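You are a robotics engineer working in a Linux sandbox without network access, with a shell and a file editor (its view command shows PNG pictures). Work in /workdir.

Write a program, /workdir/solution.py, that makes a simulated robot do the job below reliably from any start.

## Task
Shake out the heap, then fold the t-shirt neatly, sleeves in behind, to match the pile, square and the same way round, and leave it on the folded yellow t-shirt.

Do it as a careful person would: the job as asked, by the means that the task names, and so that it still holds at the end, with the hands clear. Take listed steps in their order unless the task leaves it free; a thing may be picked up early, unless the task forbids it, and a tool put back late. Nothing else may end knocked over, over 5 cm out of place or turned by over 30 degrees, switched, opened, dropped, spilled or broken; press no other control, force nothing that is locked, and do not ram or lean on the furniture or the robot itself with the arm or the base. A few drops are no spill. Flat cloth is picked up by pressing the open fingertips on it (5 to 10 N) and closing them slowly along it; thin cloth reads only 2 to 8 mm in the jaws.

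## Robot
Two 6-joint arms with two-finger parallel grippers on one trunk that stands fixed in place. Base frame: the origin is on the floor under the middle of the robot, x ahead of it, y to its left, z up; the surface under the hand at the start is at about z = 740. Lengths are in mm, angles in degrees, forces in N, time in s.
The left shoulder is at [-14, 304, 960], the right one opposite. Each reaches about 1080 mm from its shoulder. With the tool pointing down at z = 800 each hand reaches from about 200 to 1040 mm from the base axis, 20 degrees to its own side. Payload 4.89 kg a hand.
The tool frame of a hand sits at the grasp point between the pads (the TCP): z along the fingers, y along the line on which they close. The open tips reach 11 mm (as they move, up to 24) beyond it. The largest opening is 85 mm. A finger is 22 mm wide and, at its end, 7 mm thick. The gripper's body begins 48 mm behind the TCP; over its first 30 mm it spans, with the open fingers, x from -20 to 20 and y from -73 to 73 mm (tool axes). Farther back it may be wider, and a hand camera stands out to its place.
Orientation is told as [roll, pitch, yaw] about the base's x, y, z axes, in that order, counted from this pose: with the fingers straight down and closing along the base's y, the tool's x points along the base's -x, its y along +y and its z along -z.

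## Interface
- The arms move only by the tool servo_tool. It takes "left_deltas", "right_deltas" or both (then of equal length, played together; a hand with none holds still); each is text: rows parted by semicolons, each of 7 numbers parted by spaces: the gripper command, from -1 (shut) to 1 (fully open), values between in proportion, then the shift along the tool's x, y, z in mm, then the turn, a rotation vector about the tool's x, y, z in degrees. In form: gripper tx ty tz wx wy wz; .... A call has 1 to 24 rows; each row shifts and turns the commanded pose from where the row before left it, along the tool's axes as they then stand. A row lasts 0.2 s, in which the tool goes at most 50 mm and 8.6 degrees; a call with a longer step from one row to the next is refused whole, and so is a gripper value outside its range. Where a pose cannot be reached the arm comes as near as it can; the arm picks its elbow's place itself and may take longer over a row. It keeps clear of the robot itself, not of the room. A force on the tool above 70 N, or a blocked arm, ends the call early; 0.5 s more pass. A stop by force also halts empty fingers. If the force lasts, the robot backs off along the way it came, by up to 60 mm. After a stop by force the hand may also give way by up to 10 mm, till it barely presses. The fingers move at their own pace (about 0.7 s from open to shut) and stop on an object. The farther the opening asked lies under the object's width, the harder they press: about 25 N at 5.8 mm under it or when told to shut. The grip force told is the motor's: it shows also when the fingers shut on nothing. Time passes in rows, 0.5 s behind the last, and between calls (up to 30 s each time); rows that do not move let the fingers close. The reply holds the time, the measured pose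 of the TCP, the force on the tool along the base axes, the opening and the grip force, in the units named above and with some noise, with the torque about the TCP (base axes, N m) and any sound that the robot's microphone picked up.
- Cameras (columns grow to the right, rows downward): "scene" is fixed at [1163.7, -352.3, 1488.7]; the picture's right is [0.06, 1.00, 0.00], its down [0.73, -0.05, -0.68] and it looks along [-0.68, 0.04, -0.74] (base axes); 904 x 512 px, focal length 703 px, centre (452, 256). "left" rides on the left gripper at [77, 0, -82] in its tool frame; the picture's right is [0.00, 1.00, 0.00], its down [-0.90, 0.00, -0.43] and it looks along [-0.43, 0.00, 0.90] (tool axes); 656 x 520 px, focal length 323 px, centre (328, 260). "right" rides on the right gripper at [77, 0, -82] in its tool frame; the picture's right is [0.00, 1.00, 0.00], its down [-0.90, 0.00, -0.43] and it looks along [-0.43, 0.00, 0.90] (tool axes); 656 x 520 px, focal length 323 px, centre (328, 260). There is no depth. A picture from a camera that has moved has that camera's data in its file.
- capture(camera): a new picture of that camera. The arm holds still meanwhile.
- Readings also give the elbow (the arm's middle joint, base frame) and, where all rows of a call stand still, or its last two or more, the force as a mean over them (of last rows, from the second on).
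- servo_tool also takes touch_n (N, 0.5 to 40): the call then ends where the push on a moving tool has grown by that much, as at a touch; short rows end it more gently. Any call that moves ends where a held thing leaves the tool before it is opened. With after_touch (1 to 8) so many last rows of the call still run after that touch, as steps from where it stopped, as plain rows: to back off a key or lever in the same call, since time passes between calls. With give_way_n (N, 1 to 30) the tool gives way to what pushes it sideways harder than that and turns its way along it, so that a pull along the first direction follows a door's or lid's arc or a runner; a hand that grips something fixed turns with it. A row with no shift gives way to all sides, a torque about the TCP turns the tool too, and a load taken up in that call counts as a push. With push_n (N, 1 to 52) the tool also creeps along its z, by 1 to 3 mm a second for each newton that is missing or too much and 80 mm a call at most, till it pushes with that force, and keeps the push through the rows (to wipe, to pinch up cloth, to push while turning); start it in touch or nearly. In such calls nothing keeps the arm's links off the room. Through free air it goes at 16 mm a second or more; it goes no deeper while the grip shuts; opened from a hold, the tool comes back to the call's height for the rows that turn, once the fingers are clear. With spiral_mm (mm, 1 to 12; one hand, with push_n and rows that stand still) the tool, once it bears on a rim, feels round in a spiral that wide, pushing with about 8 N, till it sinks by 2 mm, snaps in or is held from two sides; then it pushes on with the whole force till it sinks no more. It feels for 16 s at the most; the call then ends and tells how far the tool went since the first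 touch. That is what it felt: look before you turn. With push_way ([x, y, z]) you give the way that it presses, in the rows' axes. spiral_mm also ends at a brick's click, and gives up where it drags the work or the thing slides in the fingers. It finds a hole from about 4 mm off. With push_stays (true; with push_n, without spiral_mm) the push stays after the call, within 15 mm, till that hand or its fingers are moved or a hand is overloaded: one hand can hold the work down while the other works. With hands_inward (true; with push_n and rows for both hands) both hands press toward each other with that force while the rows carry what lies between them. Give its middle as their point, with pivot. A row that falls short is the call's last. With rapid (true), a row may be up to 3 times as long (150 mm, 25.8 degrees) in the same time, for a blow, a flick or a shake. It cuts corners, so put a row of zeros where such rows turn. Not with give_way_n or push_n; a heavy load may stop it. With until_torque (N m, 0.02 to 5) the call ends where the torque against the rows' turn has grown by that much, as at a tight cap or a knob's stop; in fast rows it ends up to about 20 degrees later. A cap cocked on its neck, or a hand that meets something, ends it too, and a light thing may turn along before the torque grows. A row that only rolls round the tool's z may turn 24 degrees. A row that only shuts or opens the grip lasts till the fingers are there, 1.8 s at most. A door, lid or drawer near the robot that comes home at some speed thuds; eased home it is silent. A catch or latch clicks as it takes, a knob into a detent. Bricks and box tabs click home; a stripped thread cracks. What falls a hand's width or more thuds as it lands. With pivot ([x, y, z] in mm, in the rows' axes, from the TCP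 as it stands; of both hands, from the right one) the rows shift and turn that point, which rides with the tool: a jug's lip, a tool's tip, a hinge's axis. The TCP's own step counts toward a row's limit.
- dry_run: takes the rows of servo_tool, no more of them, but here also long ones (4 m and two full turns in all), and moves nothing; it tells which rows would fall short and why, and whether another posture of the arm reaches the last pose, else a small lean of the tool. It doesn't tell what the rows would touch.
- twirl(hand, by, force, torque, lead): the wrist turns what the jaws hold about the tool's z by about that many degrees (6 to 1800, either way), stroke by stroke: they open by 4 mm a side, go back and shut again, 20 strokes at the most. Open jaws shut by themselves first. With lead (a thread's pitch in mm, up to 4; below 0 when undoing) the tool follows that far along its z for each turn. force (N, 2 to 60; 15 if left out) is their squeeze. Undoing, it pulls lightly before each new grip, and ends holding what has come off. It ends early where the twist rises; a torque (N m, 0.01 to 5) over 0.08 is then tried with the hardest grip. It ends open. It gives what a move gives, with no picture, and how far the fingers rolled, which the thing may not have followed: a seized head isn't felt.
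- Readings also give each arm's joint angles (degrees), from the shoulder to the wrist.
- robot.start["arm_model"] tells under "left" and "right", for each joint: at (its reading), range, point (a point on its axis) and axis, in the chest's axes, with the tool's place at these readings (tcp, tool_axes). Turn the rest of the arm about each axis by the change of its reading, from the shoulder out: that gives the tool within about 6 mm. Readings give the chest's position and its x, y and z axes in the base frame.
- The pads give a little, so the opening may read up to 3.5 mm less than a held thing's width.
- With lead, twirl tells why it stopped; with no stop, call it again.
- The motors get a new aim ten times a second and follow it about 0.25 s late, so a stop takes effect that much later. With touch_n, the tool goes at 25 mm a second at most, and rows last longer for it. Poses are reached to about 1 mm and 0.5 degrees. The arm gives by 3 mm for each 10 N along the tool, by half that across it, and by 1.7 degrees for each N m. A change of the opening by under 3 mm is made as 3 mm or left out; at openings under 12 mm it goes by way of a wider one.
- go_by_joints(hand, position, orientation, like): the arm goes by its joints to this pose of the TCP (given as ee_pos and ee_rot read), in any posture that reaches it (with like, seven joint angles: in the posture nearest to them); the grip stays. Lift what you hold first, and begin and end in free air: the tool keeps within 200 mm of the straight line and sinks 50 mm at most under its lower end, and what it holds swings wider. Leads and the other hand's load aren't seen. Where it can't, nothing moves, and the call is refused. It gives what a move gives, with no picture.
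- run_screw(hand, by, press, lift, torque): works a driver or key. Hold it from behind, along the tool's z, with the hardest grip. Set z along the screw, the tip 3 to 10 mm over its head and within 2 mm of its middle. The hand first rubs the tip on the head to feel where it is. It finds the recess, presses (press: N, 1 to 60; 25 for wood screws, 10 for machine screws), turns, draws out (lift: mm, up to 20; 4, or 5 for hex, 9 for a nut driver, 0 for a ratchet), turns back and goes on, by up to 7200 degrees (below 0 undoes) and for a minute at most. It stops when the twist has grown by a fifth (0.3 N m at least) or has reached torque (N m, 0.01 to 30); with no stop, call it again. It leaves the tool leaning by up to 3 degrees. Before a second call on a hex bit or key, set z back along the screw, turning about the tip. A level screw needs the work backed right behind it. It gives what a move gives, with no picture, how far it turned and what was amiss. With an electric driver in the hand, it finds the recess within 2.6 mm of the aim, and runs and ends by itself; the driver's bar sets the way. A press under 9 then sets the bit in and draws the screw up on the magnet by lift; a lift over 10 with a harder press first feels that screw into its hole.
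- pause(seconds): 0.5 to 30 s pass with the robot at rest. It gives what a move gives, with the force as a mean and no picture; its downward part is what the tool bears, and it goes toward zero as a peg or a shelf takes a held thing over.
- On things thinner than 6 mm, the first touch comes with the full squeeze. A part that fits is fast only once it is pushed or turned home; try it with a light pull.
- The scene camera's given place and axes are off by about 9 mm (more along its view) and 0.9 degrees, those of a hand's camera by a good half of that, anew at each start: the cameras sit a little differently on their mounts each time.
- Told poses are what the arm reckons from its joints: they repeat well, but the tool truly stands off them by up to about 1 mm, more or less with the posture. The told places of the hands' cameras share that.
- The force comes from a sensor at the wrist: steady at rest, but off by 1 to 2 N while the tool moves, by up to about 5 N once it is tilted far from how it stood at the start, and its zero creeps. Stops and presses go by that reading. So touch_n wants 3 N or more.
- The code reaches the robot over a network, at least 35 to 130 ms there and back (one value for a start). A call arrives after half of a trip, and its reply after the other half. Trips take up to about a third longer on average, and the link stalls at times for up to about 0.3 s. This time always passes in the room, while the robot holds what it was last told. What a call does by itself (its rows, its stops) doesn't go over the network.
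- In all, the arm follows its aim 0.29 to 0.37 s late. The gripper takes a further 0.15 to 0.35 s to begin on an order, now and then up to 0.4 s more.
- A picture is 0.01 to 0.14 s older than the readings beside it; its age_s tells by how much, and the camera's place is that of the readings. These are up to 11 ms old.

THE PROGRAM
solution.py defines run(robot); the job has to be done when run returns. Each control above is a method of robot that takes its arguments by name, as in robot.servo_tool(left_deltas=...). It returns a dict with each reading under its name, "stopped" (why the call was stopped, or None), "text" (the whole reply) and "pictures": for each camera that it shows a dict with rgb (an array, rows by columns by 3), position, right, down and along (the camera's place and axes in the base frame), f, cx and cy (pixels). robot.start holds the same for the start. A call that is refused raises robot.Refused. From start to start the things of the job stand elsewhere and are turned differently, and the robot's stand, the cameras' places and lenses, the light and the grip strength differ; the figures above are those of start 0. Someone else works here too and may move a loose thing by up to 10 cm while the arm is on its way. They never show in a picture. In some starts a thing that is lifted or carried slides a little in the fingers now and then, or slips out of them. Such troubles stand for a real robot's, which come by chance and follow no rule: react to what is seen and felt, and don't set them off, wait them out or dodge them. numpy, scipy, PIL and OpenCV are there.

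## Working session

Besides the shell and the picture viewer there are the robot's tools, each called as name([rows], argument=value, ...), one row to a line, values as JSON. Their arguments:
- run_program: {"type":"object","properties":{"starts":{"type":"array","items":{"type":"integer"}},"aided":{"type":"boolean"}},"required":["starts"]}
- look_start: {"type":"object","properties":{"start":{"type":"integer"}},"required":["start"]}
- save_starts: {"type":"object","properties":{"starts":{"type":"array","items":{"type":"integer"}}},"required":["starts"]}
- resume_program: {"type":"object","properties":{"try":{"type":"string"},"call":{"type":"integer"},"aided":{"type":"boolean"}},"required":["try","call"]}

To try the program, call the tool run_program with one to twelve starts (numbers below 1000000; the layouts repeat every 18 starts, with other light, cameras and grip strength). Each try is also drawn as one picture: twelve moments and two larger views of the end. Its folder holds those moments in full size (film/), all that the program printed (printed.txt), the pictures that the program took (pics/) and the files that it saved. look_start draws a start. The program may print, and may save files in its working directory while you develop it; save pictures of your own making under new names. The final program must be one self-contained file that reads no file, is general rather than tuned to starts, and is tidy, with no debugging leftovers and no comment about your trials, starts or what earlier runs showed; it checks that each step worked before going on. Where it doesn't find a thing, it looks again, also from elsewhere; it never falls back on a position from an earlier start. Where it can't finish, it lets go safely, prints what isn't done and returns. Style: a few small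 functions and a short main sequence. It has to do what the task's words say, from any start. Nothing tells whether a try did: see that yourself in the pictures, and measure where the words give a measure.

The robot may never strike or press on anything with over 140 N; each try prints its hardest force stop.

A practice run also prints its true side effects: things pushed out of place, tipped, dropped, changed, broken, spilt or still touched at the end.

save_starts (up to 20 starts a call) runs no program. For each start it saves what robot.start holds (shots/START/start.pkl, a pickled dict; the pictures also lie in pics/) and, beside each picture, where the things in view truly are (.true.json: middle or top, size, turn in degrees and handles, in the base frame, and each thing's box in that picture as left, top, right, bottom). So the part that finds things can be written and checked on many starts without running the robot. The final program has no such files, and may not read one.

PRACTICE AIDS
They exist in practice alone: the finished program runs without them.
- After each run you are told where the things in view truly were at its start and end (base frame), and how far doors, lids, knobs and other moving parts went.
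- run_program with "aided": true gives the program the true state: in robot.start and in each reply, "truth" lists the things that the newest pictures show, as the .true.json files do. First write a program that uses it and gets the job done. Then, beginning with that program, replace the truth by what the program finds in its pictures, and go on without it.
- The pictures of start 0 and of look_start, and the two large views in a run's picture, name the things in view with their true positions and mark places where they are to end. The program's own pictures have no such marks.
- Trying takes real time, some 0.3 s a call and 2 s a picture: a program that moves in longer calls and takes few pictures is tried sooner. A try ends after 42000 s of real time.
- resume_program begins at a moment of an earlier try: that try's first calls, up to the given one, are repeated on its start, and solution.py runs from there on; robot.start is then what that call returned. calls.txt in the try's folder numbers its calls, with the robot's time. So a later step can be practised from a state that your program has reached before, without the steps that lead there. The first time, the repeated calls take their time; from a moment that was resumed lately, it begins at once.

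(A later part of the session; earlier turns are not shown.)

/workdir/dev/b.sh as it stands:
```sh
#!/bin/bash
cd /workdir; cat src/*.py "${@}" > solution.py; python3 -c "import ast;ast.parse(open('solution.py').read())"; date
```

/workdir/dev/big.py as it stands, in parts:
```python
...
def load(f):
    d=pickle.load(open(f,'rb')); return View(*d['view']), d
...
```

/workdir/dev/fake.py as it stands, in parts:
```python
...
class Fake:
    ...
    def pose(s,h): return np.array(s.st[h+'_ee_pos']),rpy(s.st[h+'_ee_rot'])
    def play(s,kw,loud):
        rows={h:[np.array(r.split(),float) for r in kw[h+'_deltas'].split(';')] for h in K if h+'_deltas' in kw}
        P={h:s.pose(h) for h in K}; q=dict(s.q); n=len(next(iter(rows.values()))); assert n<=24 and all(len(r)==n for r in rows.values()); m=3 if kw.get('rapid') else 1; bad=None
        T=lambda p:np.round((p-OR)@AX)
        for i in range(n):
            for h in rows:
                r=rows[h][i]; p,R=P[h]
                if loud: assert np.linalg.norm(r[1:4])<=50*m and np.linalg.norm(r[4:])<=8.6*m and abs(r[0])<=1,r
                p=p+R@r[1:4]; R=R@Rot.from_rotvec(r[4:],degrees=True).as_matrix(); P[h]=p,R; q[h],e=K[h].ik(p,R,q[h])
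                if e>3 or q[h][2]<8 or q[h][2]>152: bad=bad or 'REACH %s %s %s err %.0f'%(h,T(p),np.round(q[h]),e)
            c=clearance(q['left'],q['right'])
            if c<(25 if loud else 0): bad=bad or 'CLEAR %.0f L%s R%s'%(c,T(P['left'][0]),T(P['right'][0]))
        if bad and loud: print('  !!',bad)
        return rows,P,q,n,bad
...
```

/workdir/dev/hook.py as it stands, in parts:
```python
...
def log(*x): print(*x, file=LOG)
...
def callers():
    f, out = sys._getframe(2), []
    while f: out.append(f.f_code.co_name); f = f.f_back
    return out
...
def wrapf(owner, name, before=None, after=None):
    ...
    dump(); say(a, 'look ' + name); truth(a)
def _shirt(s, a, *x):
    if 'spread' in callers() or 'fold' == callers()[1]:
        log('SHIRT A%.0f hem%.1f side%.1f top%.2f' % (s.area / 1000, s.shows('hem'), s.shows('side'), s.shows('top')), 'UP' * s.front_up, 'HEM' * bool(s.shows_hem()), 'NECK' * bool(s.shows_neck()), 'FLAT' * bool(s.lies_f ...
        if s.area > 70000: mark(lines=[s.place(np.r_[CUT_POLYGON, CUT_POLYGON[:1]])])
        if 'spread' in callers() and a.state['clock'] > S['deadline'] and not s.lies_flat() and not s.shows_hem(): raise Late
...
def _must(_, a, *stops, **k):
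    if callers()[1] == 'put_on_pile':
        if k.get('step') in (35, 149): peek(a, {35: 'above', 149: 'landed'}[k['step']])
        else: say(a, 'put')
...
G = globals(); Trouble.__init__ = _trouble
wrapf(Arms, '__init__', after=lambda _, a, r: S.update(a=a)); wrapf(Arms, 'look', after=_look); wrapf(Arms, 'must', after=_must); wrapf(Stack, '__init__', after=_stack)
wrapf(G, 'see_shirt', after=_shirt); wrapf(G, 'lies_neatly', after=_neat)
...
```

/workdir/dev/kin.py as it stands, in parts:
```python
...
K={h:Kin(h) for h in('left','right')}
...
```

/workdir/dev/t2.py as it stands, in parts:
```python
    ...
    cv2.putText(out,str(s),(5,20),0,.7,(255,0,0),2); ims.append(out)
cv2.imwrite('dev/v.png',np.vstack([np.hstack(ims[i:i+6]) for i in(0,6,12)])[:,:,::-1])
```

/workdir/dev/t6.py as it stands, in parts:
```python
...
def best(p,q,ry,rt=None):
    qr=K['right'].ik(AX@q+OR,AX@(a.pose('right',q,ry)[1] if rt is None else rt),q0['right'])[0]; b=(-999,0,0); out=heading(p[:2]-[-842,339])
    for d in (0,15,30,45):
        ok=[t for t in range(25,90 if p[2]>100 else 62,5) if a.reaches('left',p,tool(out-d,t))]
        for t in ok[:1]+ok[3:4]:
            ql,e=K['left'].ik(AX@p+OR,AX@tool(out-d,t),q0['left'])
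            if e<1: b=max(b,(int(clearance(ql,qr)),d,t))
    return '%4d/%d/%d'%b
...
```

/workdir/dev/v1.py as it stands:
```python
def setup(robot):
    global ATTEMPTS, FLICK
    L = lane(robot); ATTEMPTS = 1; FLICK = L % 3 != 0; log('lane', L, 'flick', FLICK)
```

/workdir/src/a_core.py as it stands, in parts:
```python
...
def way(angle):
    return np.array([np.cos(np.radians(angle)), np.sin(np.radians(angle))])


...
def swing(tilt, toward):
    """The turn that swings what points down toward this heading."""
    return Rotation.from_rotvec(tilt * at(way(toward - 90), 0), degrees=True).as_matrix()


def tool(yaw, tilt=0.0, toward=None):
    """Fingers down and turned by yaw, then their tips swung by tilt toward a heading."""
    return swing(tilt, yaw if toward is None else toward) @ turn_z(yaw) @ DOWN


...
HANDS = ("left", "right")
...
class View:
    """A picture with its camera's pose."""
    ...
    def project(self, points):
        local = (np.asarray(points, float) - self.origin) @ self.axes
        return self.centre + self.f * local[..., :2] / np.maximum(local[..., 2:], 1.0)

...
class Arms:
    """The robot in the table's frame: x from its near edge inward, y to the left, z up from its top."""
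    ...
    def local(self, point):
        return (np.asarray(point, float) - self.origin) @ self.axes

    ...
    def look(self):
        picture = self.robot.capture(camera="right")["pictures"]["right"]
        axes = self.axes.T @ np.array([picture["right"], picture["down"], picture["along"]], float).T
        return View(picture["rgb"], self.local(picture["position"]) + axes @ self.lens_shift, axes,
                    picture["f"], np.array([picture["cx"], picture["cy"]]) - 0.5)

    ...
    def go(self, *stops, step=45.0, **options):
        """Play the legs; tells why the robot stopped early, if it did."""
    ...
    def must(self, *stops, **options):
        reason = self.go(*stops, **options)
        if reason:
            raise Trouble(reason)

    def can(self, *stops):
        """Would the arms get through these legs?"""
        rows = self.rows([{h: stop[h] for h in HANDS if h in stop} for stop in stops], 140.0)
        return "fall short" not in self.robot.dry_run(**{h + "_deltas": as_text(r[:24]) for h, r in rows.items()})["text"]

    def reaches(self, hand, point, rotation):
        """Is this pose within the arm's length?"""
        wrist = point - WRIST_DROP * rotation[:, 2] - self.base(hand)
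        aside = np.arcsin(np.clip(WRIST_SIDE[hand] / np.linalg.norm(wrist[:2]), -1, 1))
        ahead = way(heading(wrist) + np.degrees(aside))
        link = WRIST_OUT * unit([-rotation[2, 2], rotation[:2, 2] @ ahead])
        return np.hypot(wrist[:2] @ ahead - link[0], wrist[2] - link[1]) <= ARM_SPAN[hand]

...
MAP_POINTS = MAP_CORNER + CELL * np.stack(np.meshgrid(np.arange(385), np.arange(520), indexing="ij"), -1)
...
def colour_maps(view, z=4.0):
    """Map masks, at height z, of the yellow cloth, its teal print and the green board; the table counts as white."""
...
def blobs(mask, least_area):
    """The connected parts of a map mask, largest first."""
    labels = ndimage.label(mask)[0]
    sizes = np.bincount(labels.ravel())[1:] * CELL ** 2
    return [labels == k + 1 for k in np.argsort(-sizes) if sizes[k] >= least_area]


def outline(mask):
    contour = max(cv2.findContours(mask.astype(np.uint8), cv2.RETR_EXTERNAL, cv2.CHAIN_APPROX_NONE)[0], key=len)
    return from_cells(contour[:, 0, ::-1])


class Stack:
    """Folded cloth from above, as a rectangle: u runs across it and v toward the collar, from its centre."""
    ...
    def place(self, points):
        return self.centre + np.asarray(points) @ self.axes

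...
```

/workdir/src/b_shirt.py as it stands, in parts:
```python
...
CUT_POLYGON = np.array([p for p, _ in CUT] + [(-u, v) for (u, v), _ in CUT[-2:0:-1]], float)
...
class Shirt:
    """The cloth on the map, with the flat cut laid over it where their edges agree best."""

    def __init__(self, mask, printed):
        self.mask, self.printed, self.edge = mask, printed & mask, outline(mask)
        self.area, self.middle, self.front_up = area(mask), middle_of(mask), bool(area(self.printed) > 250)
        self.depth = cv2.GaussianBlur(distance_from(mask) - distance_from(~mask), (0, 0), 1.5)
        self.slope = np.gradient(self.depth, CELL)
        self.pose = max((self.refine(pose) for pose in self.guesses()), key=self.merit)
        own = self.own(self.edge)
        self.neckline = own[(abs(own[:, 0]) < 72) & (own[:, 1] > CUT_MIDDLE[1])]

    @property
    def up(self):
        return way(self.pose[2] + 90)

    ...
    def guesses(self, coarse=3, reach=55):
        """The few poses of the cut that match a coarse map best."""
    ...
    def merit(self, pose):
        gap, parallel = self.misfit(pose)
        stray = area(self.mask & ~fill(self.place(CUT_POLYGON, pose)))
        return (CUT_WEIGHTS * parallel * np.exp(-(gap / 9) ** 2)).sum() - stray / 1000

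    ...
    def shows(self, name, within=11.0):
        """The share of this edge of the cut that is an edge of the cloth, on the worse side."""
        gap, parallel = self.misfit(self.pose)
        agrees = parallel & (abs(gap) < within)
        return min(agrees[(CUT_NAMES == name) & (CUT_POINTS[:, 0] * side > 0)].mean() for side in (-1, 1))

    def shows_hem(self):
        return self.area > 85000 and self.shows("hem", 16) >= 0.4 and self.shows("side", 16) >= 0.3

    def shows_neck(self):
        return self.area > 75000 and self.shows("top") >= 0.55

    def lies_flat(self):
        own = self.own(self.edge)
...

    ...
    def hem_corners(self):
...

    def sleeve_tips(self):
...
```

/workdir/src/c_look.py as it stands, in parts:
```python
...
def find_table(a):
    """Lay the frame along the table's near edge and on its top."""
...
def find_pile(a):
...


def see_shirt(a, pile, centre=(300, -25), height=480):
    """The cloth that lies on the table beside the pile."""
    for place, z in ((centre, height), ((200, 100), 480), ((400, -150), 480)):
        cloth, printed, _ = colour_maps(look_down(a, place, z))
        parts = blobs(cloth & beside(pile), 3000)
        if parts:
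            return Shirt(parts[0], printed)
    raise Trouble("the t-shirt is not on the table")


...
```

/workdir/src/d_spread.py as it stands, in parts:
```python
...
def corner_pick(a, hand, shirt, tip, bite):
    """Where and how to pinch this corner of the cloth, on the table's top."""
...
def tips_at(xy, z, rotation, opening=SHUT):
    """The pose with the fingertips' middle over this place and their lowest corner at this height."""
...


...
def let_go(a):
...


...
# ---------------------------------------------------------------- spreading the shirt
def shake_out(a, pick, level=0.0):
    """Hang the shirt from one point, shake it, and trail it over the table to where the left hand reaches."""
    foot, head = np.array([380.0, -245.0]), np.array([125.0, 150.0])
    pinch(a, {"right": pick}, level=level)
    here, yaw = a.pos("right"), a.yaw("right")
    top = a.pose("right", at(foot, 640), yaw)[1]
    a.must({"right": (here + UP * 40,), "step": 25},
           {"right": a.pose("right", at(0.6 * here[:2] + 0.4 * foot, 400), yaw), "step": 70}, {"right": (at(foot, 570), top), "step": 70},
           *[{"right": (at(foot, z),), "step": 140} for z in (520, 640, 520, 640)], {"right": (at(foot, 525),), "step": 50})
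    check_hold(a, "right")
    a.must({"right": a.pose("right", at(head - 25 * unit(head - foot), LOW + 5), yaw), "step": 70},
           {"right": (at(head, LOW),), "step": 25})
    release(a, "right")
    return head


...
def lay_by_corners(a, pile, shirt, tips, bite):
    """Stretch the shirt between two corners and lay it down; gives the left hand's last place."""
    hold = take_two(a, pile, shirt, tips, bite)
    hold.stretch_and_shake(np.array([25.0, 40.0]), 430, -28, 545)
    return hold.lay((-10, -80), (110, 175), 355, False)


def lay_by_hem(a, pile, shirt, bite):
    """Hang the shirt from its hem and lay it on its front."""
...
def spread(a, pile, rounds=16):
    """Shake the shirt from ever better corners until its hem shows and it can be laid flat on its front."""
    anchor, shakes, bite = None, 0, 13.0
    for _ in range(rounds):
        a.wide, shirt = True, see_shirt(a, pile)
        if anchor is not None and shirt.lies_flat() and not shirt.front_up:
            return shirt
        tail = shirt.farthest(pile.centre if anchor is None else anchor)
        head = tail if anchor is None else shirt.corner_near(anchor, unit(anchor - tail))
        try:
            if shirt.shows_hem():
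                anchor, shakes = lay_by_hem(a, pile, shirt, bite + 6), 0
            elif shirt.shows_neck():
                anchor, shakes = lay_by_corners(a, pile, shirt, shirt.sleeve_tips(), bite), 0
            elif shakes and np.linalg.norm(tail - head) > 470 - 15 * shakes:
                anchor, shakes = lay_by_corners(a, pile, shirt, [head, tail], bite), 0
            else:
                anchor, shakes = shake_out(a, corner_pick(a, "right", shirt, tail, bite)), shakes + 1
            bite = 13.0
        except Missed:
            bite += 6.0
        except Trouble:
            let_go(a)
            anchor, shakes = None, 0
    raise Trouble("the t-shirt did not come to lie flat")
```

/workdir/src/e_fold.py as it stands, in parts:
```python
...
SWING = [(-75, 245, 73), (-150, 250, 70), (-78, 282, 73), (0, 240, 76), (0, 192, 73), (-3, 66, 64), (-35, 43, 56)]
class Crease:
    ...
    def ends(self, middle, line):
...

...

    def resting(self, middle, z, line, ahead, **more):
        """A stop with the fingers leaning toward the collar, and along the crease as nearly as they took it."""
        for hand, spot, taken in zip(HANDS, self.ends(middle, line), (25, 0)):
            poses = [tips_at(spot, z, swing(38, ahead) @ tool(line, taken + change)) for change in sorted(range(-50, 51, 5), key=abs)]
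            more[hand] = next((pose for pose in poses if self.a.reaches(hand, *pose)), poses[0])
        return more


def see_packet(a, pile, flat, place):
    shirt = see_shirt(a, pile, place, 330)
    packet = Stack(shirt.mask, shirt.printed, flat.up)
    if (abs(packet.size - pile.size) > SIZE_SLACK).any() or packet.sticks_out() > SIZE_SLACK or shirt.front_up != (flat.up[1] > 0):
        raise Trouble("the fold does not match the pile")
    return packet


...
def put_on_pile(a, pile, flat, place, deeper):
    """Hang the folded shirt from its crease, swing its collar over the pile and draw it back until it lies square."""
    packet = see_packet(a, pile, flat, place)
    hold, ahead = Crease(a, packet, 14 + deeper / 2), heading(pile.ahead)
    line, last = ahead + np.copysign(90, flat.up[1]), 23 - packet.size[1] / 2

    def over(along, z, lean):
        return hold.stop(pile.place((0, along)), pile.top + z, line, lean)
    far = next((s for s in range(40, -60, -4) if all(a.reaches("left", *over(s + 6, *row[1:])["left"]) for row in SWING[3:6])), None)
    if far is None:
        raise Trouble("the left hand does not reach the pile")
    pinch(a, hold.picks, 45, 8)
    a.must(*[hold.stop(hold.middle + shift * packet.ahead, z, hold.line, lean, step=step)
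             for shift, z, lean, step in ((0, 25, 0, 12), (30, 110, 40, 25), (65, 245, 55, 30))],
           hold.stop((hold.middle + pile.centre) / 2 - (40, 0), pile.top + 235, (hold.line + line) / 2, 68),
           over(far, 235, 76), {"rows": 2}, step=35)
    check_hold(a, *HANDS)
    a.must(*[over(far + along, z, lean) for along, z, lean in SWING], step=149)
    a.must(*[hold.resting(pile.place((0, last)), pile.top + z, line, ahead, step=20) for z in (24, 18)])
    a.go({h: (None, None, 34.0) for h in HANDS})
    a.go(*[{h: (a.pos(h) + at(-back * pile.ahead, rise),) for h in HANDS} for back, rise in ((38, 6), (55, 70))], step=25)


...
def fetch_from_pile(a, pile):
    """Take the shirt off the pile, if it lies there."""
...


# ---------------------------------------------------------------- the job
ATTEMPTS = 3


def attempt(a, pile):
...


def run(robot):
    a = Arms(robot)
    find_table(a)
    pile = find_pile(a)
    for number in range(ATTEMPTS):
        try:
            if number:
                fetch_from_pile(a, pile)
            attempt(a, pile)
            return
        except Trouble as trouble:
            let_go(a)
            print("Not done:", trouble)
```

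```bash
cd /workdir && python3 - <<'E'
import re
p='src/e_fold.py'; s=open(p).read()
s=s.replace("packet = Stack(shirt.mask, shirt.printed, flat.up)","packet = Stack(shirt.mask, shirt.printed, -np.sign(flat.up[1]) * flat.up)")
open(p,'w').write(s)
E
dev/b.sh dev/hook.py dev/v1.py; cat /tmp/c4.py; time python3 dev/fake.py 0 1; tail -30 /tmp/fk/log.txt
```

```text
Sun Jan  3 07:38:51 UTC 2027
exec(open('/tmp/c1.py').read().split("for wide")[0])
print(K['right'].rng.tolist(),K['left'].rng.tolist())
for xy in ((250,130),(130,465),(130,315)):
  q=K['right'].q0.copy()
  for y in list(range(-45,-200,-45))+list(range(-135,200,45)):
    q,e=K['right'].ik(a.origin+a.axes@at(xy,30),a.axes@tool(y),q,300)
    if abs(y) in(0,180): print(xy,y,np.round(q),round(e))
== 0
  !! CLEAR 18 L[-16. -79. 356.] R[ 459. -330.  356.]
  !! REACH right [ 180. -193.   40.] [-56.  34. 153. 223.  88.  88.] err 0
  !! REACH right [ 141. -187.  111.] [-56.  10. 159. 204.  88.  87.] err 0
  !! CLEAR 18 L[196. 299. 295.] R[212. 434. 312.]
  !! CLEAR 19 L[138. 308. 342.] R[138. 450. 359.]
  !! CLEAR 15 L[173. 310. 107.] R[168. 457. 114.]
  !! CLEAR -56 L[129. 293.  90.] R[106. 448.  88.]
  !! CLEAR -56 L[111. 290.  93.] R[ 87. 446.  91.]
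  !! CLEAR -55 L[ 75. 285. 160.] R[ 51. 441. 158.]
== 1
  !! CLEAR 18 L[-16. -79. 356.] R[ 459. -330.  356.]
  !! CLEAR 20 L[ 50. -99. 456.] R[ 365. -143.  456.]
  !! CLEAR -10 L[ 50. -99. 536.] R[ 347. -140.  536.]
  !! CLEAR 23 L[  46. -144.  454.] R[ 353. -187.  454.]
  !! CLEAR 25 L[ 15. 401. 181.] R[102. 302. 207.]
pose [225.  -47.  171.8] widths [[-74.0, 76.0], [-80.0, 80.0], [-86.0, 85.0], [-88.0, 89.0], [-90.0, 92.0]]
pinched        #105 t=130.0 wall=12 | l [164. 104.  18.] F[0. 0. 0.] w3.0 | r [ 131. -155.   21.] F[0. 0. 0.] w3.0
look slide_nearer #110 t=135.2 wall=12 | l [-130.  200.  260.] F[0. 0. 0.] w85.0 | r [ 165. -109.  430.] F[0. 0. 0.] w85.0
      TRUE hem [[96.0, 19.0, -1.0], [306.0, -22.0, -1.0]] slv [[106.0, -31.0, -1.0], [316.0, 28.0, -1.0]] neck [206.0, 89.0, -1.0] open 0.5 top 18
look fold_in_half #112 t=136.2 wall=12 | l [-130.  200.  260.] F[0. 0. 0.] w85.0 | r [ 166. -111.  430.] F[0. 0. 0.] w85.0
      TRUE hem [[96.0, 19.0, -1.0], [306.0, -22.0, -1.0]] slv [[106.0, -31.0, -1.0], [316.0, 28.0, -1.0]] neck [206.0, 89.0, -1.0] open 0.5 top 18
pose [166.  -48.3 179.8] widths [[-74.0, 74.0], [-80.0, 80.0], [-85.0, 85.0], [-88.0, 89.0], [-91.0, 91.0]]
pinched        #116 t=142.0 wall=12 | l [101. 162.  19.] F[0. 0. 0.] w3.0 | r [232. 158.  23.] F[0. 0. 0.] w3.0
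look attempt   #122 t=151.2 wall=12 | l [-130.  200.  260.] F[0. 0. 0.] w85.0 | r [227. 327. 400.] F[0. 0. 0.] w85.0
      TRUE hem [[96.0, 19.0, -1.0], [306.0, -22.0, -1.0]] slv [[106.0, -31.0, -1.0], [316.0, 28.0, -1.0]] neck [206.0, 89.0, -1.0] open 0.5 top 18
STACK ['see_pile', 'attempt', 'run'] [226.8 388.6] 7.9 [179.4 218.3] out 1 print 964.0 [  0. -45.]
look see_packet #124 t=152.8 wall=13 | l [-130.  200.  260.] F[0. 0. 0.] w85.0 | r [169. -40. 330.] F[0. 0. 0.] w85.0
      TRUE hem [[96.0, 19.0, -1.0], [306.0, -22.0, -1.0]] slv [[106.0, -31.0, -1.0], [316.0, 28.0, -1.0]] neck [206.0, 89.0, -1.0] open 0.5 top 18
STACK ['see_packet', 'put_on_pile', 'until_gripped'] [166. -24.] -90.0 [176. 224.] out 4 print 0.0 
pinched        #128 t=159.0 wall=13 | l [86. 74. 22.] F[0. 0. 0.] w3.0 | r [236.  74.  24.] F[0. 0. 0.] w3.0
above          #131 t=166.0 wall=13 | l [213. 461. 291.] F[0. 0. 0.] w3.0 | r [257. 319. 309.] F[0. 0. 0.] w3.0
      TRUE hem [[96.0, 19.0, -1.0], [306.0, -22.0, -1.0]] slv [[106.0, -31.0, -1.0], [316.0, 28.0, -1.0]] neck [206.0, 89.0, -1.0] open 0.5 top 18
landed         #133 t=168.0 wall=13 | l [182. 457. 107.] F[0. 0. 0.] w3.0 | r [222. 314. 117.] F[0. 0. 0.] w3.0
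      TRUE hem [[96.0, 19.0, -1.0], [306.0, -22.0, -1.0]] slv [[106.0, -31.0, -1.0], [316.0, 28.0, -1.0]] neck [206.0, 89.0, -1.0] open 0.5 top 18
put            #134 t=169.8 wall=13 | l [114. 457.  89.] F[0. 0. 0.] w3.0 | r [134. 301.  87.] F[0. 0. 0.] w3.0
look lies_neatly #138 t=174.0 wall=13 | l [-130.  200.  260.] F[0. 0. 0.] w85.0 | r [227. 327. 400.] F[0. 0. 0.] w85.0
      TRUE hem [[96.0, 19.0, -1.0], [306.0, -22.0, -1.0]] slv [[106.0, -31.0, -1.0], [316.0, 28.0, -1.0]] neck [206.0, 89.0, -1.0] open 0.5 top 18
STACK ['see_pile', 'lies_neatly', 'hooked'] [227.  388.7] 7.9 [174.8 212.5] out 1 print 904.0 [  0.1 -44.2]
NEAT True
done           #139 t=174.0 wall=13 | l [-130.  200.  260.] F[0. 0. 0.] w85.0 | r [227. 327. 400.] F[0. 0. 0.] w85.0
      TRUE hem [[96.0, 19.0, -1.0], [306.0, -22.0, -1.0]] slv [[106.0, -31.0, -1.0], [316.0, 28.0, -1.0]] neck [206.0, 89.0, -1.0] open 0.5 top 18
look _neat     #141 t=175.2 wall=13 | l [-130.  200.  260.] F[0. 0. 0.] w85.0 | r [297. 257. 380.] F[0. 0. 0.] w85.0
      TRUE hem [[96.0, 19.0, -1.0], [306.0, -22.0, -1.0]] slv [[106.0, -31.0, -1.0], [316.0, 28.0, -1.0]] neck [206.0, 89.0, -1.0] open 0.5 top 18
look _neat     #143 t=176.4 wall=13 | l [-130.  200.  260.] F[0. 0. 0.] w85.0 | r [157. 397. 380.] F[0. 0. 0.] w85.0
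      TRUE hem [[96.0, 19.0, -1.0], [306.0, -22.0, -1.0]] slv [[106.0, -31.0, -1.0], [316.0, 28.0, -1.0]] neck [206.0, 89.0, -1.0] open 0.5 top 18
real	0m13.590s
user	0m13.081s
sys	0m0.812s
```

```bash
cd /workdir && grep -n "def fold_over" -A32 dev/p3.py; python3 - <<'E'
exec(open('/workdir/dev/kin.py').read()); print(K['right'].rng.tolist())
E
```

```text
247:def fold_over(a, edge, goal, bite, opening):
248-    """Turn a flap over, so that this point of its edge comes to lie at the goal."""
249-    ahead = unit(goal - edge)
250-    spot = edge + ahead * (bite - opening / 2)
251-    if spot[0] < 10:
252-        spot, bite = spot + ahead * (10 - spot[0]), bite + 10 - spot[0]
253-    pinch(a, {"right": (spot, grip(a, "right", spot, heading(ahead) + 90))}, opening)
254-    yaw, end = a.yaw("right"), goal - ahead * (bite + V['short'])
255-    reach, legs = np.linalg.norm(end - spot) / 2, []
256-    outward = end - a.base("right")[:2]
257-    tilt = min(V['tilt'], max(0, np.linalg.norm(outward) - 380) / 4) if ahead @ outward > 0 else V['tilt']
258-    for k, h in ((0.12, 0.5), (0.35, 1.0), (0.65, 1.0), (0.9, 0.4), (1.0, 0.0)):
259-        tips, rotation = a.pose("right", at(spot + (end - spot) * k, 17 + 0.55 * reach * h), yaw)
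260-        rotation = Rotation.from_rotvec(tilt * k * np.cross(UP, at(ahead, 0)), degrees=True).as_matrix() @ rotation
261-        legs.append({"right": (tips - tip_reach(SHUT) * rotation[:, 2], rotation)})
262-    a.must(*legs, step=25 if reach < 80 else 35)
263-    say(a, 'over')
264-    a.go({"right": (None, None, 22.0)})
265-    a.go({"right": (a.pos("right") + at(ahead * V['wipe'], 0),), "step": 15}, {"right": (a.pos("right") + at(ahead * (V['wipe'] + 25), 60),)})
266-
267-
268-def flap_edge(flat, now, side, part):
269-    """The point of the outline at which to take a sleeve or a hem corner, in the cut's coordinates."""
270-    own = flat.own(now.edge)
271-    out, low = side * own[:, 0], own[side * own[:, 0] > 70, 1].min()
272-    band = {"sleeve": own[:, 1] > 215, "hem": (own[:, 1] > low + 16) & (own[:, 1] < low + 45), "any": out > 0}[part]
273-    v = np.median(own[band & (out > out[band].max() - (25 if part == "sleeve" else 5)), 1])
274-    return np.array([side * out[abs(own[:, 1] - v) < 4].max(), v])
275-
276-
277-def fold_side(a, flat, now, side):
278-    for part in V['order']:
279-        for bite in (28, 36):
[[-170.0, 170.0], [-95.0, 112.0], [2.0, 164.0], [-66.0, 273.0], [-170.0, 170.0], [-175.0, 175.0]]
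```

```bash
cd /workdir && python3 - <<'E'
p='src/e_fold.py'; s=open(p).read()
old=s[s.index("    def resting("):s.index("def see_packet")]
new='''    def resting(self, middle, z, line, ahead, lean, **more):
        """A stop with the fingers leaning toward the collar, and along the crease as nearly as they took it."""
        for hand, spot, forward, taken in zip(HANDS, self.ends(middle, line), (38, lean), (25, 0)):
            poses = [tips_at(spot, z, swing(forward, ahead) @ tool(line, taken + change))
                     for change in sorted(range(-50, 51, 5), key=abs)]
            more[hand] = next((pose for pose in poses if self.a.reaches(hand, *pose)), poses[0])
        return more


'''
s=s.replace(old,new)
s=s.replace('''    a.must(*[hold.resting(pile.place((0, last)), pile.top + z, line, ahead, step=20) for z in (24, 18)])
''','''    ends = [[hold.resting(pile.place((0, last)), pile.top + z, line, ahead, lean, step=20) for z in (24, 18)] for lean in (38, 26, 14, 0)]
    a.must(*next((end for end in ends if a.can(*end)), ends[-1]))
''')
old=s[s.index("def run(robot)"):]
new='''def keep_trying(a, pile):
    """A fold that did not come out neat is shaken out and begun anew."""
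    for number in range(1, ATTEMPTS + 1):
        try:
            return attempt(a, pile)
        except Trouble:
            let_go(a)
            if number == ATTEMPTS or a.state["clock"] > LAST_BEGINNING:
                raise
        fetch_from_pile(a, pile)


def run(robot):
    a = Arms(robot)
    try:
        find_table(a)
        keep_trying(a, find_pile(a))
    except Trouble as trouble:
        let_go(a)
        print("The t-shirt is not neatly folded on the pile:", trouble)
'''
s=s.replace(old,new).replace("ATTEMPTS = 3\n","ATTEMPTS, LAST_BEGINNING = 3, 900.0\n")
open(p,'w').write(s)
E
dev/b.sh dev/hook.py dev/v1.py; sed -i 's/q\[h\]\[2\]>152/q[h][2]>160/' dev/fake.py; (python3 dev/fake.py 0 2 4 6 8 10 12 14 > /tmp/fa.txt 2>&1 &) ; sed 's#/tmp/fk#/tmp/fk2#g' dev/fake.py > /tmp/fake2.py; python3 /tmp/fake2.py 1 3 5 7 9 11 13 15 > /tmp/fb.txt 2>&1; sleep 5; cat /tmp/fa.txt /tmp/fb.txt | grep -v "CLEAR 18 L\[-16"
```

```text
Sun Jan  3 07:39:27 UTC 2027
== 0
  !! CLEAR 18 L[196. 299. 295.] R[212. 434. 312.]
  !! CLEAR 19 L[138. 308. 342.] R[138. 450. 359.]
  !! CLEAR 20 L[173. 310. 107.] R[169. 457. 115.]
== 2
The t-shirt is not neatly folded on the pile: the left hand does not reach the t-shirt
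== 4
  !! CLEAR 23 L[135. 370.  99.] R[203. 507. 103.]
  !! CLEAR 14 L[122. 375.  90.] R[188. 514.  93.]
  !! CLEAR 15 L[105. 383.  93.] R[170. 522.  96.]
  !! CLEAR 17 L[ 72. 398. 160.] R[137. 536. 163.]
== 6
The t-shirt is not neatly folded on the pile: the left hand does not reach the t-shirt
== 8
  !! CLEAR 24 L[167. 267. 295.] R[177. 400. 309.]
  !! CLEAR 23 L[140. 283. 305.] R[111. 424. 318.]
  !! CLEAR 6 L[167. 289. 107.] R[133. 432. 113.]
  !! CLEAR 1 L[102. 249.  88.] R[ 54. 403.  91.]
  !! CLEAR 0 L[ 84. 243.  91.] R[ 36. 397.  94.]
  !! CLEAR -1 L[ 50. 230. 158.] R[  3. 384. 161.]
== 10
The t-shirt is not neatly folded on the pile: the left hand does not reach the t-shirt
== 12
  !! CLEAR 20 L[182. 279. 300.] R[191. 408. 314.]
  !! CLEAR 23 L[144. 293. 310.] R[117. 430. 323.]
  !! CLEAR 2 L[183. 303. 110.] R[151. 442. 116.]
  !! CLEAR 15 L[177. 295.  91.] R[140. 439.  96.]
  !! CLEAR 15 L[159. 289.  94.] R[123. 432.  99.]
  !! CLEAR 15 L[125. 276. 161.] R[ 89. 420. 166.]
== 14
The t-shirt is not neatly folded on the pile: the left hand does not reach the t-shirt
== 1
  !! CLEAR 20 L[ 50. -99. 456.] R[ 365. -143.  456.]
  !! CLEAR -10 L[ 50. -99. 536.] R[ 347. -140.  536.]
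  !! CLEAR 23 L[  46. -144.  454.] R[ 353. -187.  454.]
  !! CLEAR 25 L[ 15. 401. 181.] R[102. 302. 207.]
== 3
  !! CLEAR 20 L[ 50. -99. 456.] R[ 365. -143.  456.]
  !! CLEAR -10 L[ 50. -99. 536.] R[ 347. -140.  536.]
  !! CLEAR 23 L[  46. -144.  454.] R[ 353. -187.  454.]
The t-shirt is not neatly folded on the pile: the left hand does not reach the t-shirt
== 5
  !! CLEAR 20 L[ 50. -99. 456.] R[ 365. -143.  456.]
  !! CLEAR -10 L[ 50. -99. 536.] R[ 347. -140.  536.]
  !! CLEAR 23 L[  46. -144.  454.] R[ 353. -187.  454.]
  !! CLEAR 23 L[183. 454. 301.] R[177. 324. 313.]
  !! CLEAR 10 L[137. 526. 312.] R[101. 396. 323.]
  !! CLEAR -14 L[179. 512. 110.] R[138. 379. 115.]
  !! CLEAR -8 L[183. 513.  93.] R[139. 379.  96.]
  !! CLEAR -8 L[165. 521.  96.] R[122. 387.  99.]
  !! CLEAR -8 L[132. 536. 163.] R[ 89. 401. 166.]
== 7
  !! CLEAR 20 L[ 50. -99. 456.] R[ 365. -143.  456.]
  !! CLEAR -10 L[ 50. -99. 536.] R[ 347. -140.  536.]
  !! CLEAR 23 L[  46. -144.  454.] R[ 353. -187.  454.]
The t-shirt is not neatly folded on the pile: the left hand does not reach the t-shirt
== 9
  !! CLEAR 20 L[ 50. -99. 456.] R[ 365. -143.  456.]
  !! CLEAR -10 L[ 50. -99. 536.] R[ 347. -140.  536.]
  !! CLEAR 23 L[  46. -144.  454.] R[ 353. -187.  454.]
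== 11
  !! CLEAR 20 L[ 50. -99. 456.] R[ 365. -143.  456.]
  !! CLEAR -10 L[ 50. -99. 536.] R[ 347. -140.  536.]
  !! CLEAR 23 L[  46. -144.  454.] R[ 353. -187.  454.]
The t-shirt is not neatly folded on the pile: the left hand does not reach the t-shirt
== 13
  !! CLEAR 20 L[ 50. -99. 456.] R[ 365. -143.  456.]
  !! CLEAR -10 L[ 50. -99. 536.] R[ 347. -140.  536.]
  !! CLEAR 23 L[  46. -144.  454.] R[ 353. -187.  454.]
== 15
  !! CLEAR 20 L[ 50. -99. 456.] R[ 365. -143.  456.]
  !! CLEAR -10 L[ 50. -99. 536.] R[ 347. -140.  536.]
  !! CLEAR 23 L[  46. -144.  454.] R[ 353. -187.  454.]
The t-shirt is not neatly folded on the pile: the left hand does not reach the t-shirt
```

```bash
cd /workdir && python3 - <<'E'
p='src/e_fold.py'; s=open(p).read()
s=s.replace("    a.must(*[over(far + along, z, lean) for along, z, lean in SWING], step=149)","    a.go(*[over(far + along, z, lean) for along, z, lean in SWING], step=149)")
s=s.replace("    a.must(*next((end for end in ends if a.can(*end)), ends[-1]))","    a.go(*next((end for end in ends if a.can(*end)), ends[-1]))")
open(p,'w').write(s)
p='dev/hook.py'; s=open(p).read()
s=s.replace("""    if callers()[1] == 'put_on_pile':""","""    if 'put_on_pile' in callers()[1:3] and callers()[1] != 'pinch':""").replace("wrapf(Arms, 'must', after=_must)","wrapf(Arms, 'go', after=_must)")
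open(p,'w').write(s)
E
dev/b.sh dev/hook.py dev/v1.py; python3 dev/fake.py 0 >/dev/null; grep -v TRUE /tmp/fk/log.txt | tail -16; ls runs/014_start0; cat dev/rows.py dev/seq.py dev/done.py dev/big.py
```

```text
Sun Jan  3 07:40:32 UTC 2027
look see_packet #124 t=153.8 wall=6 | l [-130.  200.  260.] F[0. 0. 0.] w85.0 | r [169. -39. 330.] F[0. 0. 0.] w85.0
STACK ['see_packet', 'put_on_pile', 'until_gripped'] [166. -25.] -90.0 [176. 226.] out 4 print 664.0 [ 0.4 40.7]
pinched        #128 t=160.0 wall=6 | l [86. 74. 22.] F[0. 0. 0.] w3.0 | r [236.  74.  24.] F[0. 0. 0.] w3.0
above          #131 t=167.2 wall=6 | l [221. 318. 293.] F[0. 0. 0.] w3.0 | r [221. 457. 311.] F[0. 0. 0.] w3.0
landed         #133 t=169.2 wall=6 | l [190. 313. 108.] F[0. 0. 0.] w3.0 | r [190. 458. 117.] F[0. 0. 0.] w3.0
   #134 DRY rows fall short: CLEAR -56 L[129. 293.  96.] R[106. 448.  94.]
   #135 DRY rows fall short: CLEAR -10 L[129. 293.  96.] R[110. 449.  97.]
put            #137 t=171.0 wall=6 | l [136. 292.  89.] F[0. 0. 0.] w3.0 | r [122. 448.  92.] F[0. 0. 0.] w3.0
put            #138 t=171.8 wall=6 | l [136. 292.  89.] F[0. 0. 0.] w34.0 | r [122. 448.  92.] F[0. 0. 0.] w34.0
put            #139 t=173.4 wall=6 | l [ 81. 284. 159.] F[0. 0. 0.] w34.0 | r [ 67. 441. 162.] F[0. 0. 0.] w34.0
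look lies_neatly #141 t=176.6 wall=6 | l [-130.  200.  260.] F[0. 0. 0.] w85.0 | r [227. 327. 400.] F[0. 0. 0.] w85.0
STACK ['see_pile', 'lies_neatly', 'hooked'] [226.9 389. ] 8.1 [174.8 212.4] out 1 print 928.0 [ -0.2 -43.8]
NEAT True
done           #142 t=176.6 wall=6 | l [-130.  200.  260.] F[0. 0. 0.] w85.0 | r [227. 327. 400.] F[0. 0. 0.] w85.0
look _neat     #144 t=177.8 wall=6 | l [-130.  200.  260.] F[0. 0. 0.] w85.0 | r [297. 257. 380.] F[0. 0. 0.] w85.0
look _neat     #146 t=179.0 wall=6 | l [-130.  200.  260.] F[0. 0. 0.] w85.0 | r [157. 397. 380.] F[0. 0. 0.] w85.0
calls.txt
film.png
k002_01_survey.pkl
k002_01_survey.png
k004_02_pile.pkl
k004_02_pile.png
k005_03_pile.pkl
k005_03_pile.png
k007_04_look.pkl
k007_04_look.png
k030_05_look.pkl
k030_05_look.png
k049_06_look.pkl
k049_06_look.png
k049_07_take.pkl
k049_07_take.png
k081_08_look.pkl
k081_08_look.png
k081_09_take.pkl
k081_09_take.png
k110_10_look.pkl
k110_10_look.png
k129_11_look.pkl
k129_11_look.png
k129_12_take.pkl
k129_12_take.png
k158_13_look.pkl
k158_13_look.png
k158_14_take.pkl
k158_14_take.png
k185_15_look.pkl
k185_15_look.png
k185_16_take.pkl
k185_16_take.png
k212_17_look.pkl
k212_17_look.png
log.txt
printed.txt
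solution.py
#!/usr/bin/env python3
# rows.py out scale pattern run... : one row of kept pictures per run
import sys,glob,re; A=sys.argv[:]
__name__='x'; exec(open('/workdir/dev/big.py').read())
s=float(A[2]); rows=[]
for r in A[4:]:
    fs=sorted(glob.glob(r+'/k*.pkl'),key=lambda f:int(f.split('/')[-1].split('_')[1])); ims=[]
    for i,f in enumerate(fs):
        if not re.search(A[3],f): continue
        v,d=load(f); xr,yr=(-30,590),(-340,290); im=ortho(v,s,xr,yr,4,False); px=lambda p:(np.stack([yr[1]-p[...,1],xr[1]-p[...,0]],-1)*s).round().astype(np.int32)
        marks=list(d.get('marks',[]))
        if i+1<len(fs) and 'take' in fs[i+1]: marks+=load(fs[i+1])[1]['marks'][:2]
        for l in d.get('lines',[]): cv2.polylines(im,[px(np.array(l))],False,(255,0,0),1)
        for m in marks: cv2.circle(im,tuple(map(int,px(np.array(m)))),3,(0,0,255),-1)
        ims.append(label(im,f))
    rows+=[np.hstack(ims[k:k+9]) for k in range(0,len(ims),9)]
W=max(r.shape[1] for r in rows); cv2.imwrite(A[1],np.vstack([np.pad(r,((0,2),(0,W-r.shape[1]),(0,0))) for r in rows]))
#!/usr/bin/env python3
# seq.py out cols scale half pkl... : ortho crops centred on the shirt (or on the pile for 'done')
__name__='x'; exec(open('/workdir/dev/big.py').read())
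ims=[]; s=float(sys.argv[3]); H=float(sys.argv[4])
for f in sys.argv[5:]:
    v,d=load(f); o,ax=d['frame']; z=4
    T={t['name']:t for t in d['truth'] or []}
    if 'done' in f or 'pile' in f:
        z=62; c=((np.array(T['yellow pile']['top'])-o)@ax)[:2] if 'yellow pile' in T else np.array([220,390.]); h=min(H,180); sc=s*H/h
    else:
        cl,_=cloth_map(v); P=MAP_POINTS[blobs(cl&(MAP_POINTS[...,1]<270)&(MAP_POINTS[...,0]<700),3000)[0]]; c=(P.min(0)+P.max(0))/2; h=H; sc=s
    im=ortho(v,sc,(c[0]-h,c[0]+h),(c[1]-h,c[1]+h),z,False); px=lambda p:(np.stack([c[1]+h-p[...,1],c[0]+h-p[...,0]],-1)*sc).round().astype(np.int32)
    for l in d.get('lines',[]): cv2.polylines(im,[px(np.array(l))],False,(255,0,0),1)
    for m in d.get('marks',[]): cv2.circle(im,tuple(map(int,px(np.array(m)))),3,(0,0,255),1)
    ims.append(label(im[:int(2*H*s),:int(2*H*s)].copy(),f))
cv2.imwrite(sys.argv[1],tile(ims,int(sys.argv[2])))
#!/usr/bin/env python3
# done.py out cols pkl... : the pile from above with its true outline
__name__='x'; exec(open('/workdir/dev/big.py').read())
import glob,os
ims=[]
for f in sys.argv[3:]:
    v,d=load(f); o,ax=d['frame']; T={t['name']:t for t in d['truth'] or []}; p=T['yellow pile']; c=((np.array(p['top'])-o)@ax)[:2]; th=wrap(p['yaw']+135,180)
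    h,sc=165,1.35; im=ortho(v,sc,(c[0]-h,c[0]+h),(c[1]-h,c[1]+h),60,False); px=lambda p:(np.stack([c[1]+h-p[...,1],c[0]+h-p[...,0]],-1)*sc).round().astype(np.int32)
    cv2.polylines(im,[px(c+np.array([(114.5,94.5),(114.5,-94.5),(-114.5,-94.5),(-114.5,94.5)])@np.array([way(th),way(th+90)]))],True,(255,0,0),1)
    ims.append(label(im[:445,:445].copy(),f))
cv2.imwrite(sys.argv[1],tile(ims,int(sys.argv[2])))
#!/usr/bin/env python3
# big.py out cols scale pkl... : ortho pictures with a 50 mm grid (x up, y left)
import sys, pickle, numpy as np, cv2
exec(open('/workdir/dev/core.py').read())
def load(f):
    d=pickle.load(open(f,'rb')); return View(*d['view']), d
def ortho(v,s=1.0,xr=(-30,600),yr=(-360,260),z=4,grid=True):
    X,Y=np.meshgrid(np.arange(xr[1],xr[0],-1/s),np.arange(yr[1],yr[0],-1/s),indexing='ij')
    px=v.project(np.dstack([X,Y,np.full(X.shape,z)])).astype(np.float32); im=cv2.remap(v.rgb,px[...,0],px[...,1],cv2.INTER_CUBIC)[...,::-1].copy()
    if grid:
        for x in range(-1000,1000,50):
            for y in range(-1000,1000,50):
                c=(int((yr[1]-y)*s),int((xr[1]-x)*s)); cv2.circle(im,c,1,(255,0,0),-1)
            if x%100==0:
                cv2.putText(im,str(x),(0,int((xr[1]-x)*s)),0,.35,(200,0,0),1); cv2.putText(im,str(x),(int((yr[1]-x)*s),im.shape[0]-3),0,.35,(200,0,0),1)
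    return im
def tile(ims,cols):
    H=max(i.shape[0] for i in ims); ims=[np.pad(i,((0,H-i.shape[0]),(0,0),(0,0))) for i in ims]
    rows=[np.hstack(ims[i:i+cols]) for i in range(0,len(ims),cols)]; W=max(r.shape[1] for r in rows)
    return np.vstack([np.pad(r,((0,0),(0,W-r.shape[1]),(0,0))) for r in rows])
def label(im,f):
    lab=f.split('/'); lab=lab[-2].replace('_start',':')+' '+lab[-1][1:-4]
    cv2.putText(im,lab,(3,12),0,.4,(0,0,0),3); cv2.putText(im,lab,(3,12),0,.4,(255,255,255),1); return im
if __name__=='__main__':
    cv2.imwrite(sys.argv[1],tile([label(ortho(load(f)[0],float(sys.argv[3])),f) for f in sys.argv[4:]],int(sys.argv[2])))
```

```bash
cd /workdir && cat > /tmp/v1.py <<'E'
import glob,pickle,sys
exec(open('/workdir/src/a_core.py').read()); exec(open('/workdir/src/b_shirt.py').read())
ims=[]
for f in sorted(glob.glob('runs/014_start*/k*look.pkl')):
    d=pickle.load(open(f,'rb')); v=View(*d['view']); cl,pr,_=colour_maps(v); parts=blobs(cl&(MAP_POINTS[...,1]<270),3000)
    s=Shirt(parts[0],pr)
    if s.area<70000: continue
    sc=.36; xr,yr=(-30,590),(-340,290)
    X,Y=np.meshgrid(np.arange(xr[1],xr[0],-1/sc),np.arange(yr[1],yr[0],-1/sc),indexing='ij'); px=v.project(np.dstack([X,Y,np.full(X.shape,4)])).astype(np.float32); im=cv2.remap(v.rgb,px[...,0],px[...,1],cv2.INTER_AREA)[...,::-1].copy()
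    P=lambda p:(np.stack([yr[1]-p[...,1],xr[1]-p[...,0]],-1)*sc).round().astype(np.int32)
    cv2.polylines(im,[P(s.place(CUT_POLYGON))],True,(255,0,0),1)
    tag='FLAT' if s.lies_flat() else 'HEM' if s.shows_hem() else 'NECK' if s.shows_neck() else ''
    for m in (s.hem_corners() if tag=='HEM' else s.sleeve_tips() if tag=='NECK' else []): cv2.circle(im,tuple(map(int,P(m))),3,(0,0,255),-1)
    cv2.putText(im,f[14:20]+' '+tag+' U'*s.front_up,(2,12),0,.45,(0,0,200),1); cv2.putText(im,'A%d h%.1f s%.1f t%.2f'%(s.area/1000,s.shows('hem',16),s.shows('side',16),s.shows('top')),(2,26),0,.4,(0,0,0),1)
    ims.append(im)
while len(ims)%7: ims.append(ims[0]*0)
cv2.imwrite('dev/v.png',np.vstack([np.hstack(ims[i:i+7]) for i in range(0,len(ims),7)]))
E
time python3 /tmp/v1.py
```

```text
real	0m14.616s
user	0m14.273s
sys	0m0.609s
```

View /workdir/dev/v.png

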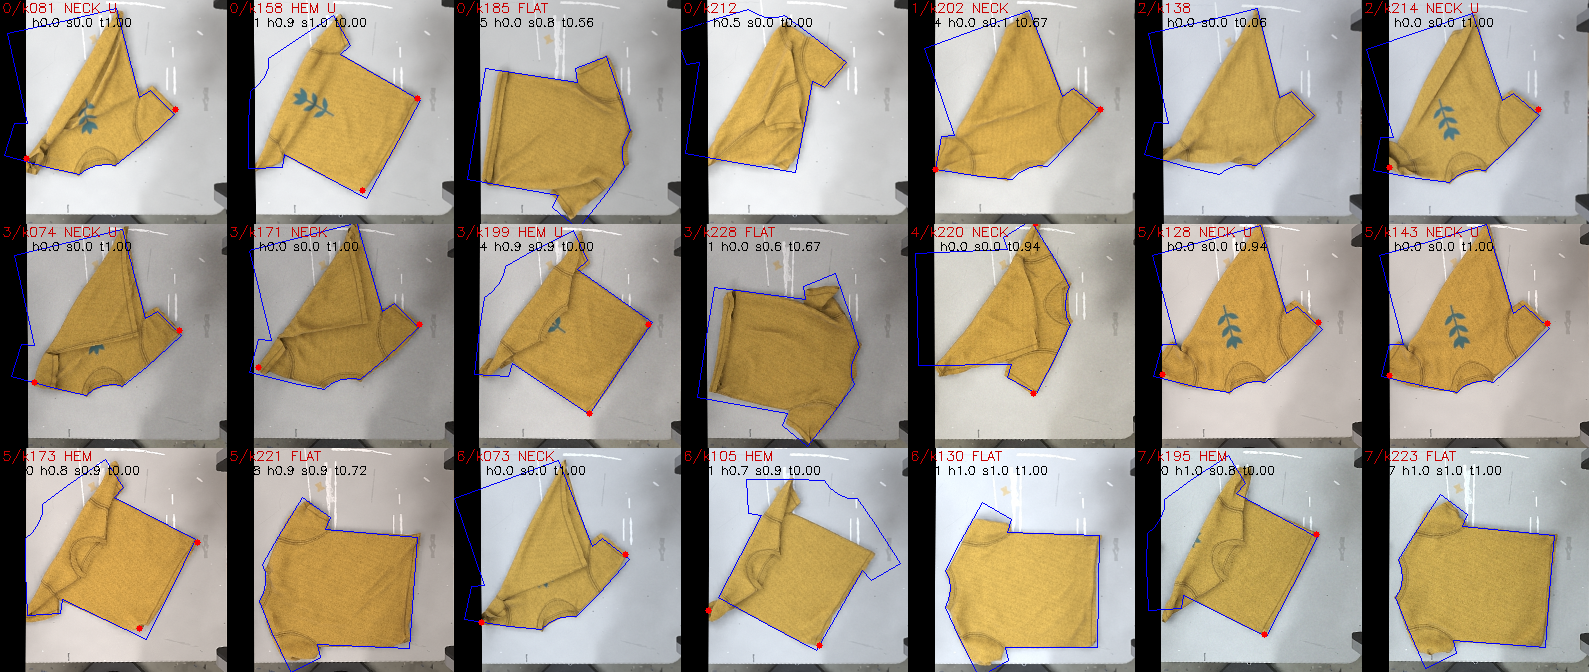

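```bash
cd /workdir && cat > /tmp/v2.py <<'E'
import glob,pickle,sys
exec(open('/workdir/src/a_core.py').read()); exec(open('/workdir/src/b_shirt.py').read())
for f in ['6/k105','5/k173','7/k195','3/k199','0/k158']:
    f=glob.glob('runs/014_start%s*look.pkl'%f)[0]
    d=pickle.load(open(f,'rb')); v=View(*d['view']); cl,pr,_=colour_maps(v); parts=blobs(cl&(MAP_POINTS[...,1]<270),3000)
    s=Shirt(parts[0],pr)
    print(f,[(round(p[2]),round(s.merit(p),1)) for p in map(s.refine,s.guesses())])
E
python3 /tmp/v2.py; grep -n "def merit" -A8 dev/shirt.py; grep -n "hint" dev/shirt.py dev/p3.py
```

```text
runs/014_start6/k105_10_look.pkl [(330, np.float64(77.5)), (241, np.float64(77.9)), (62, np.float64(70.0)), (152, np.float64(71.9)), (123, np.float64(31.1))]
runs/014_start5/k173_15_look.pkl [(333, np.float64(86.7)), (61, np.float64(71.6)), (240, np.float64(65.3)), (151, np.float64(64.2)), (124, np.float64(34.2))]
runs/014_start7/k195_15_look.pkl [(333, np.float64(80.1)), (153, np.float64(76.1)), (243, np.float64(58.2)), (65, np.float64(53.2)), (55, np.float64(47.9))]
runs/014_start3/k199_16_look.pkl [(326, np.float64(95.8)), (236, np.float64(83.7)), (55, np.float64(84.6)), (144, np.float64(73.3)), (175, np.float64(34.2))]
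runs/014_start0/k158_13_look.pkl [(331, np.float64(90.0)), (154, np.float64(67.1)), (244, np.float64(60.6)), (64, np.float64(46.5)), (122, np.float64(34.8))]
96:    def merit(self, pose):
97-        gap, parallel = self.misfit(pose)
98-        stray = (self.mask & ~fill(self.place(CUT_POLYGON, pose))).sum() * CELL ** 2
99-        return (CUT_WEIGHTS * parallel * np.exp(-(gap / 9) ** 2)).sum() - stray / 1000
100-
101-    def shows(self, name, within=11.0, below=LENGTH):
102-        """The share of this edge of the cut that is an edge of the cloth, on the worse side."""
103-        gap, parallel = self.misfit(self.pose)
104-        chosen = (CUT_NAMES == name) & (CUT_POINTS[:, 1] <= below)
```

```bash
cd /workdir && python3 - <<'E'
def sub(p,*pairs):
    s=open(p).read()
    for a,b in pairs:
        assert s.count(a)==1,(p,a,s.count(a)); s=s.replace(a,b)
    open(p,'w').write(s)
open('dev/sub.py','w').write('''def sub(p,*pairs):
    s=open(p).read()
    for a,b in pairs:
        assert s.count(a)==1,(p,a,s.count(a)); s=s.replace(a,b)
    open(p,'w').write(s)
''')
sub('src/b_shirt.py',
('''where their edges agree best."""

    def __init__(self, mask, printed):
        self.mask, self.printed, self.edge = mask, printed & mask, outline(mask)''','''where their edges agree best;
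    collar is the way in which the collar is expected, if any."""

    def __init__(self, mask, printed, collar=(0, 0)):
        self.mask, self.printed, self.edge, self.collar = mask, printed & mask, outline(mask), collar'''),
(".sum() - stray / 1000",".sum() - stray / 1000 + 25 * way(pose[2] + 90) @ self.collar"))
sub('src/c_look.py',("centre=(300, -25), height=480):","centre=(300, -25), height=480, collar=(0, 0)):"),("return Shirt(parts[0], printed)","return Shirt(parts[0], printed, collar)"))
sub('src/d_spread.py',("430, -28, 545)","430, LONG_LINE, 545)"),("def shake_out(","LONG_LINE = -28.0  # the heading from the left hand to the right one while they are far apart\n\n\ndef shake_out("),
("    anchor, shakes, bite = None, 0, 13.0\n","    anchor, shakes, bite, collar = None, 0, 13.0, (0, 0)\n"),
("True, see_shirt(a, pile)\n","True, see_shirt(a, pile, collar=collar)\n"),
("anchor, shakes = lay_by_hem(a, pile, shirt, bite + 6), 0","anchor, shakes, collar = lay_by_hem(a, pile, shirt, bite + 6), 0, (0, 0)"),
("anchor, shakes = lay_by_corners(a, pile, shirt, shirt.sleeve_tips(), bite), 0","anchor, shakes, collar = lay_by_corners(a, pile, shirt, shirt.sleeve_tips(), bite), 0, way(LONG_LINE + 90)"),
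("anchor, shakes = lay_by_corners(a, pile, shirt, [head, tail], bite), 0","anchor, shakes, collar = lay_by_corners(a, pile, shirt, [head, tail], bite), 0, (0, 0)"),
('anchor, shakes = shake_out(a, corner_pick(a, "right", shirt, tail, bite)), shakes + 1','anchor, shakes, collar = shake_out(a, corner_pick(a, "right", shirt, tail, bite)), shakes + 1, (0, 0)'),
("anchor, shakes = None, 0\n","anchor, shakes, collar = None, 0, (0, 0)\n"))
sub('dev/hook.py',("def _shirt(s, a, *x):","def _shirt(s, a, *x, **k):"))
E
dev/b.sh dev/hook.py dev/v1.py; python3 dev/fake.py 0 1| grep -v CLEAR; grep -c . /tmp/fk/log.txt; tail -3 /tmp/fk/log.txt | cut -c1-100
```

```text
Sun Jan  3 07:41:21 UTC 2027
== 0
== 1
206
      TRUE hem [[96.0, 19.0, -1.0], [306.0, -22.0, -1.0]] slv [[106.0, -31.0, -1.0], [316.0, 28.0, -
look _neat     #144 t=176.4 wall=13 | l [-130.  200.  260.] F[0. 0. 0.] w85.0 | r [157. 397. 380.] F
      TRUE hem [[96.0, 19.0, -1.0], [306.0, -22.0, -1.0]] slv [[106.0, -31.0, -1.0], [316.0, 28.0, -
```

```bash
cd /workdir && cat > dev/v0.py <<'E'
def spread(a, pile):
    see_shirt(a, pile)
    for t in S['truth']: log(t['name'], a.local(t.get('top', t.get('centre'))), t.get('yaw'))
    raise Late
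E
dev/b.sh dev/hook.py dev/v0.py
```

```text
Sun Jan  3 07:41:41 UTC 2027
```

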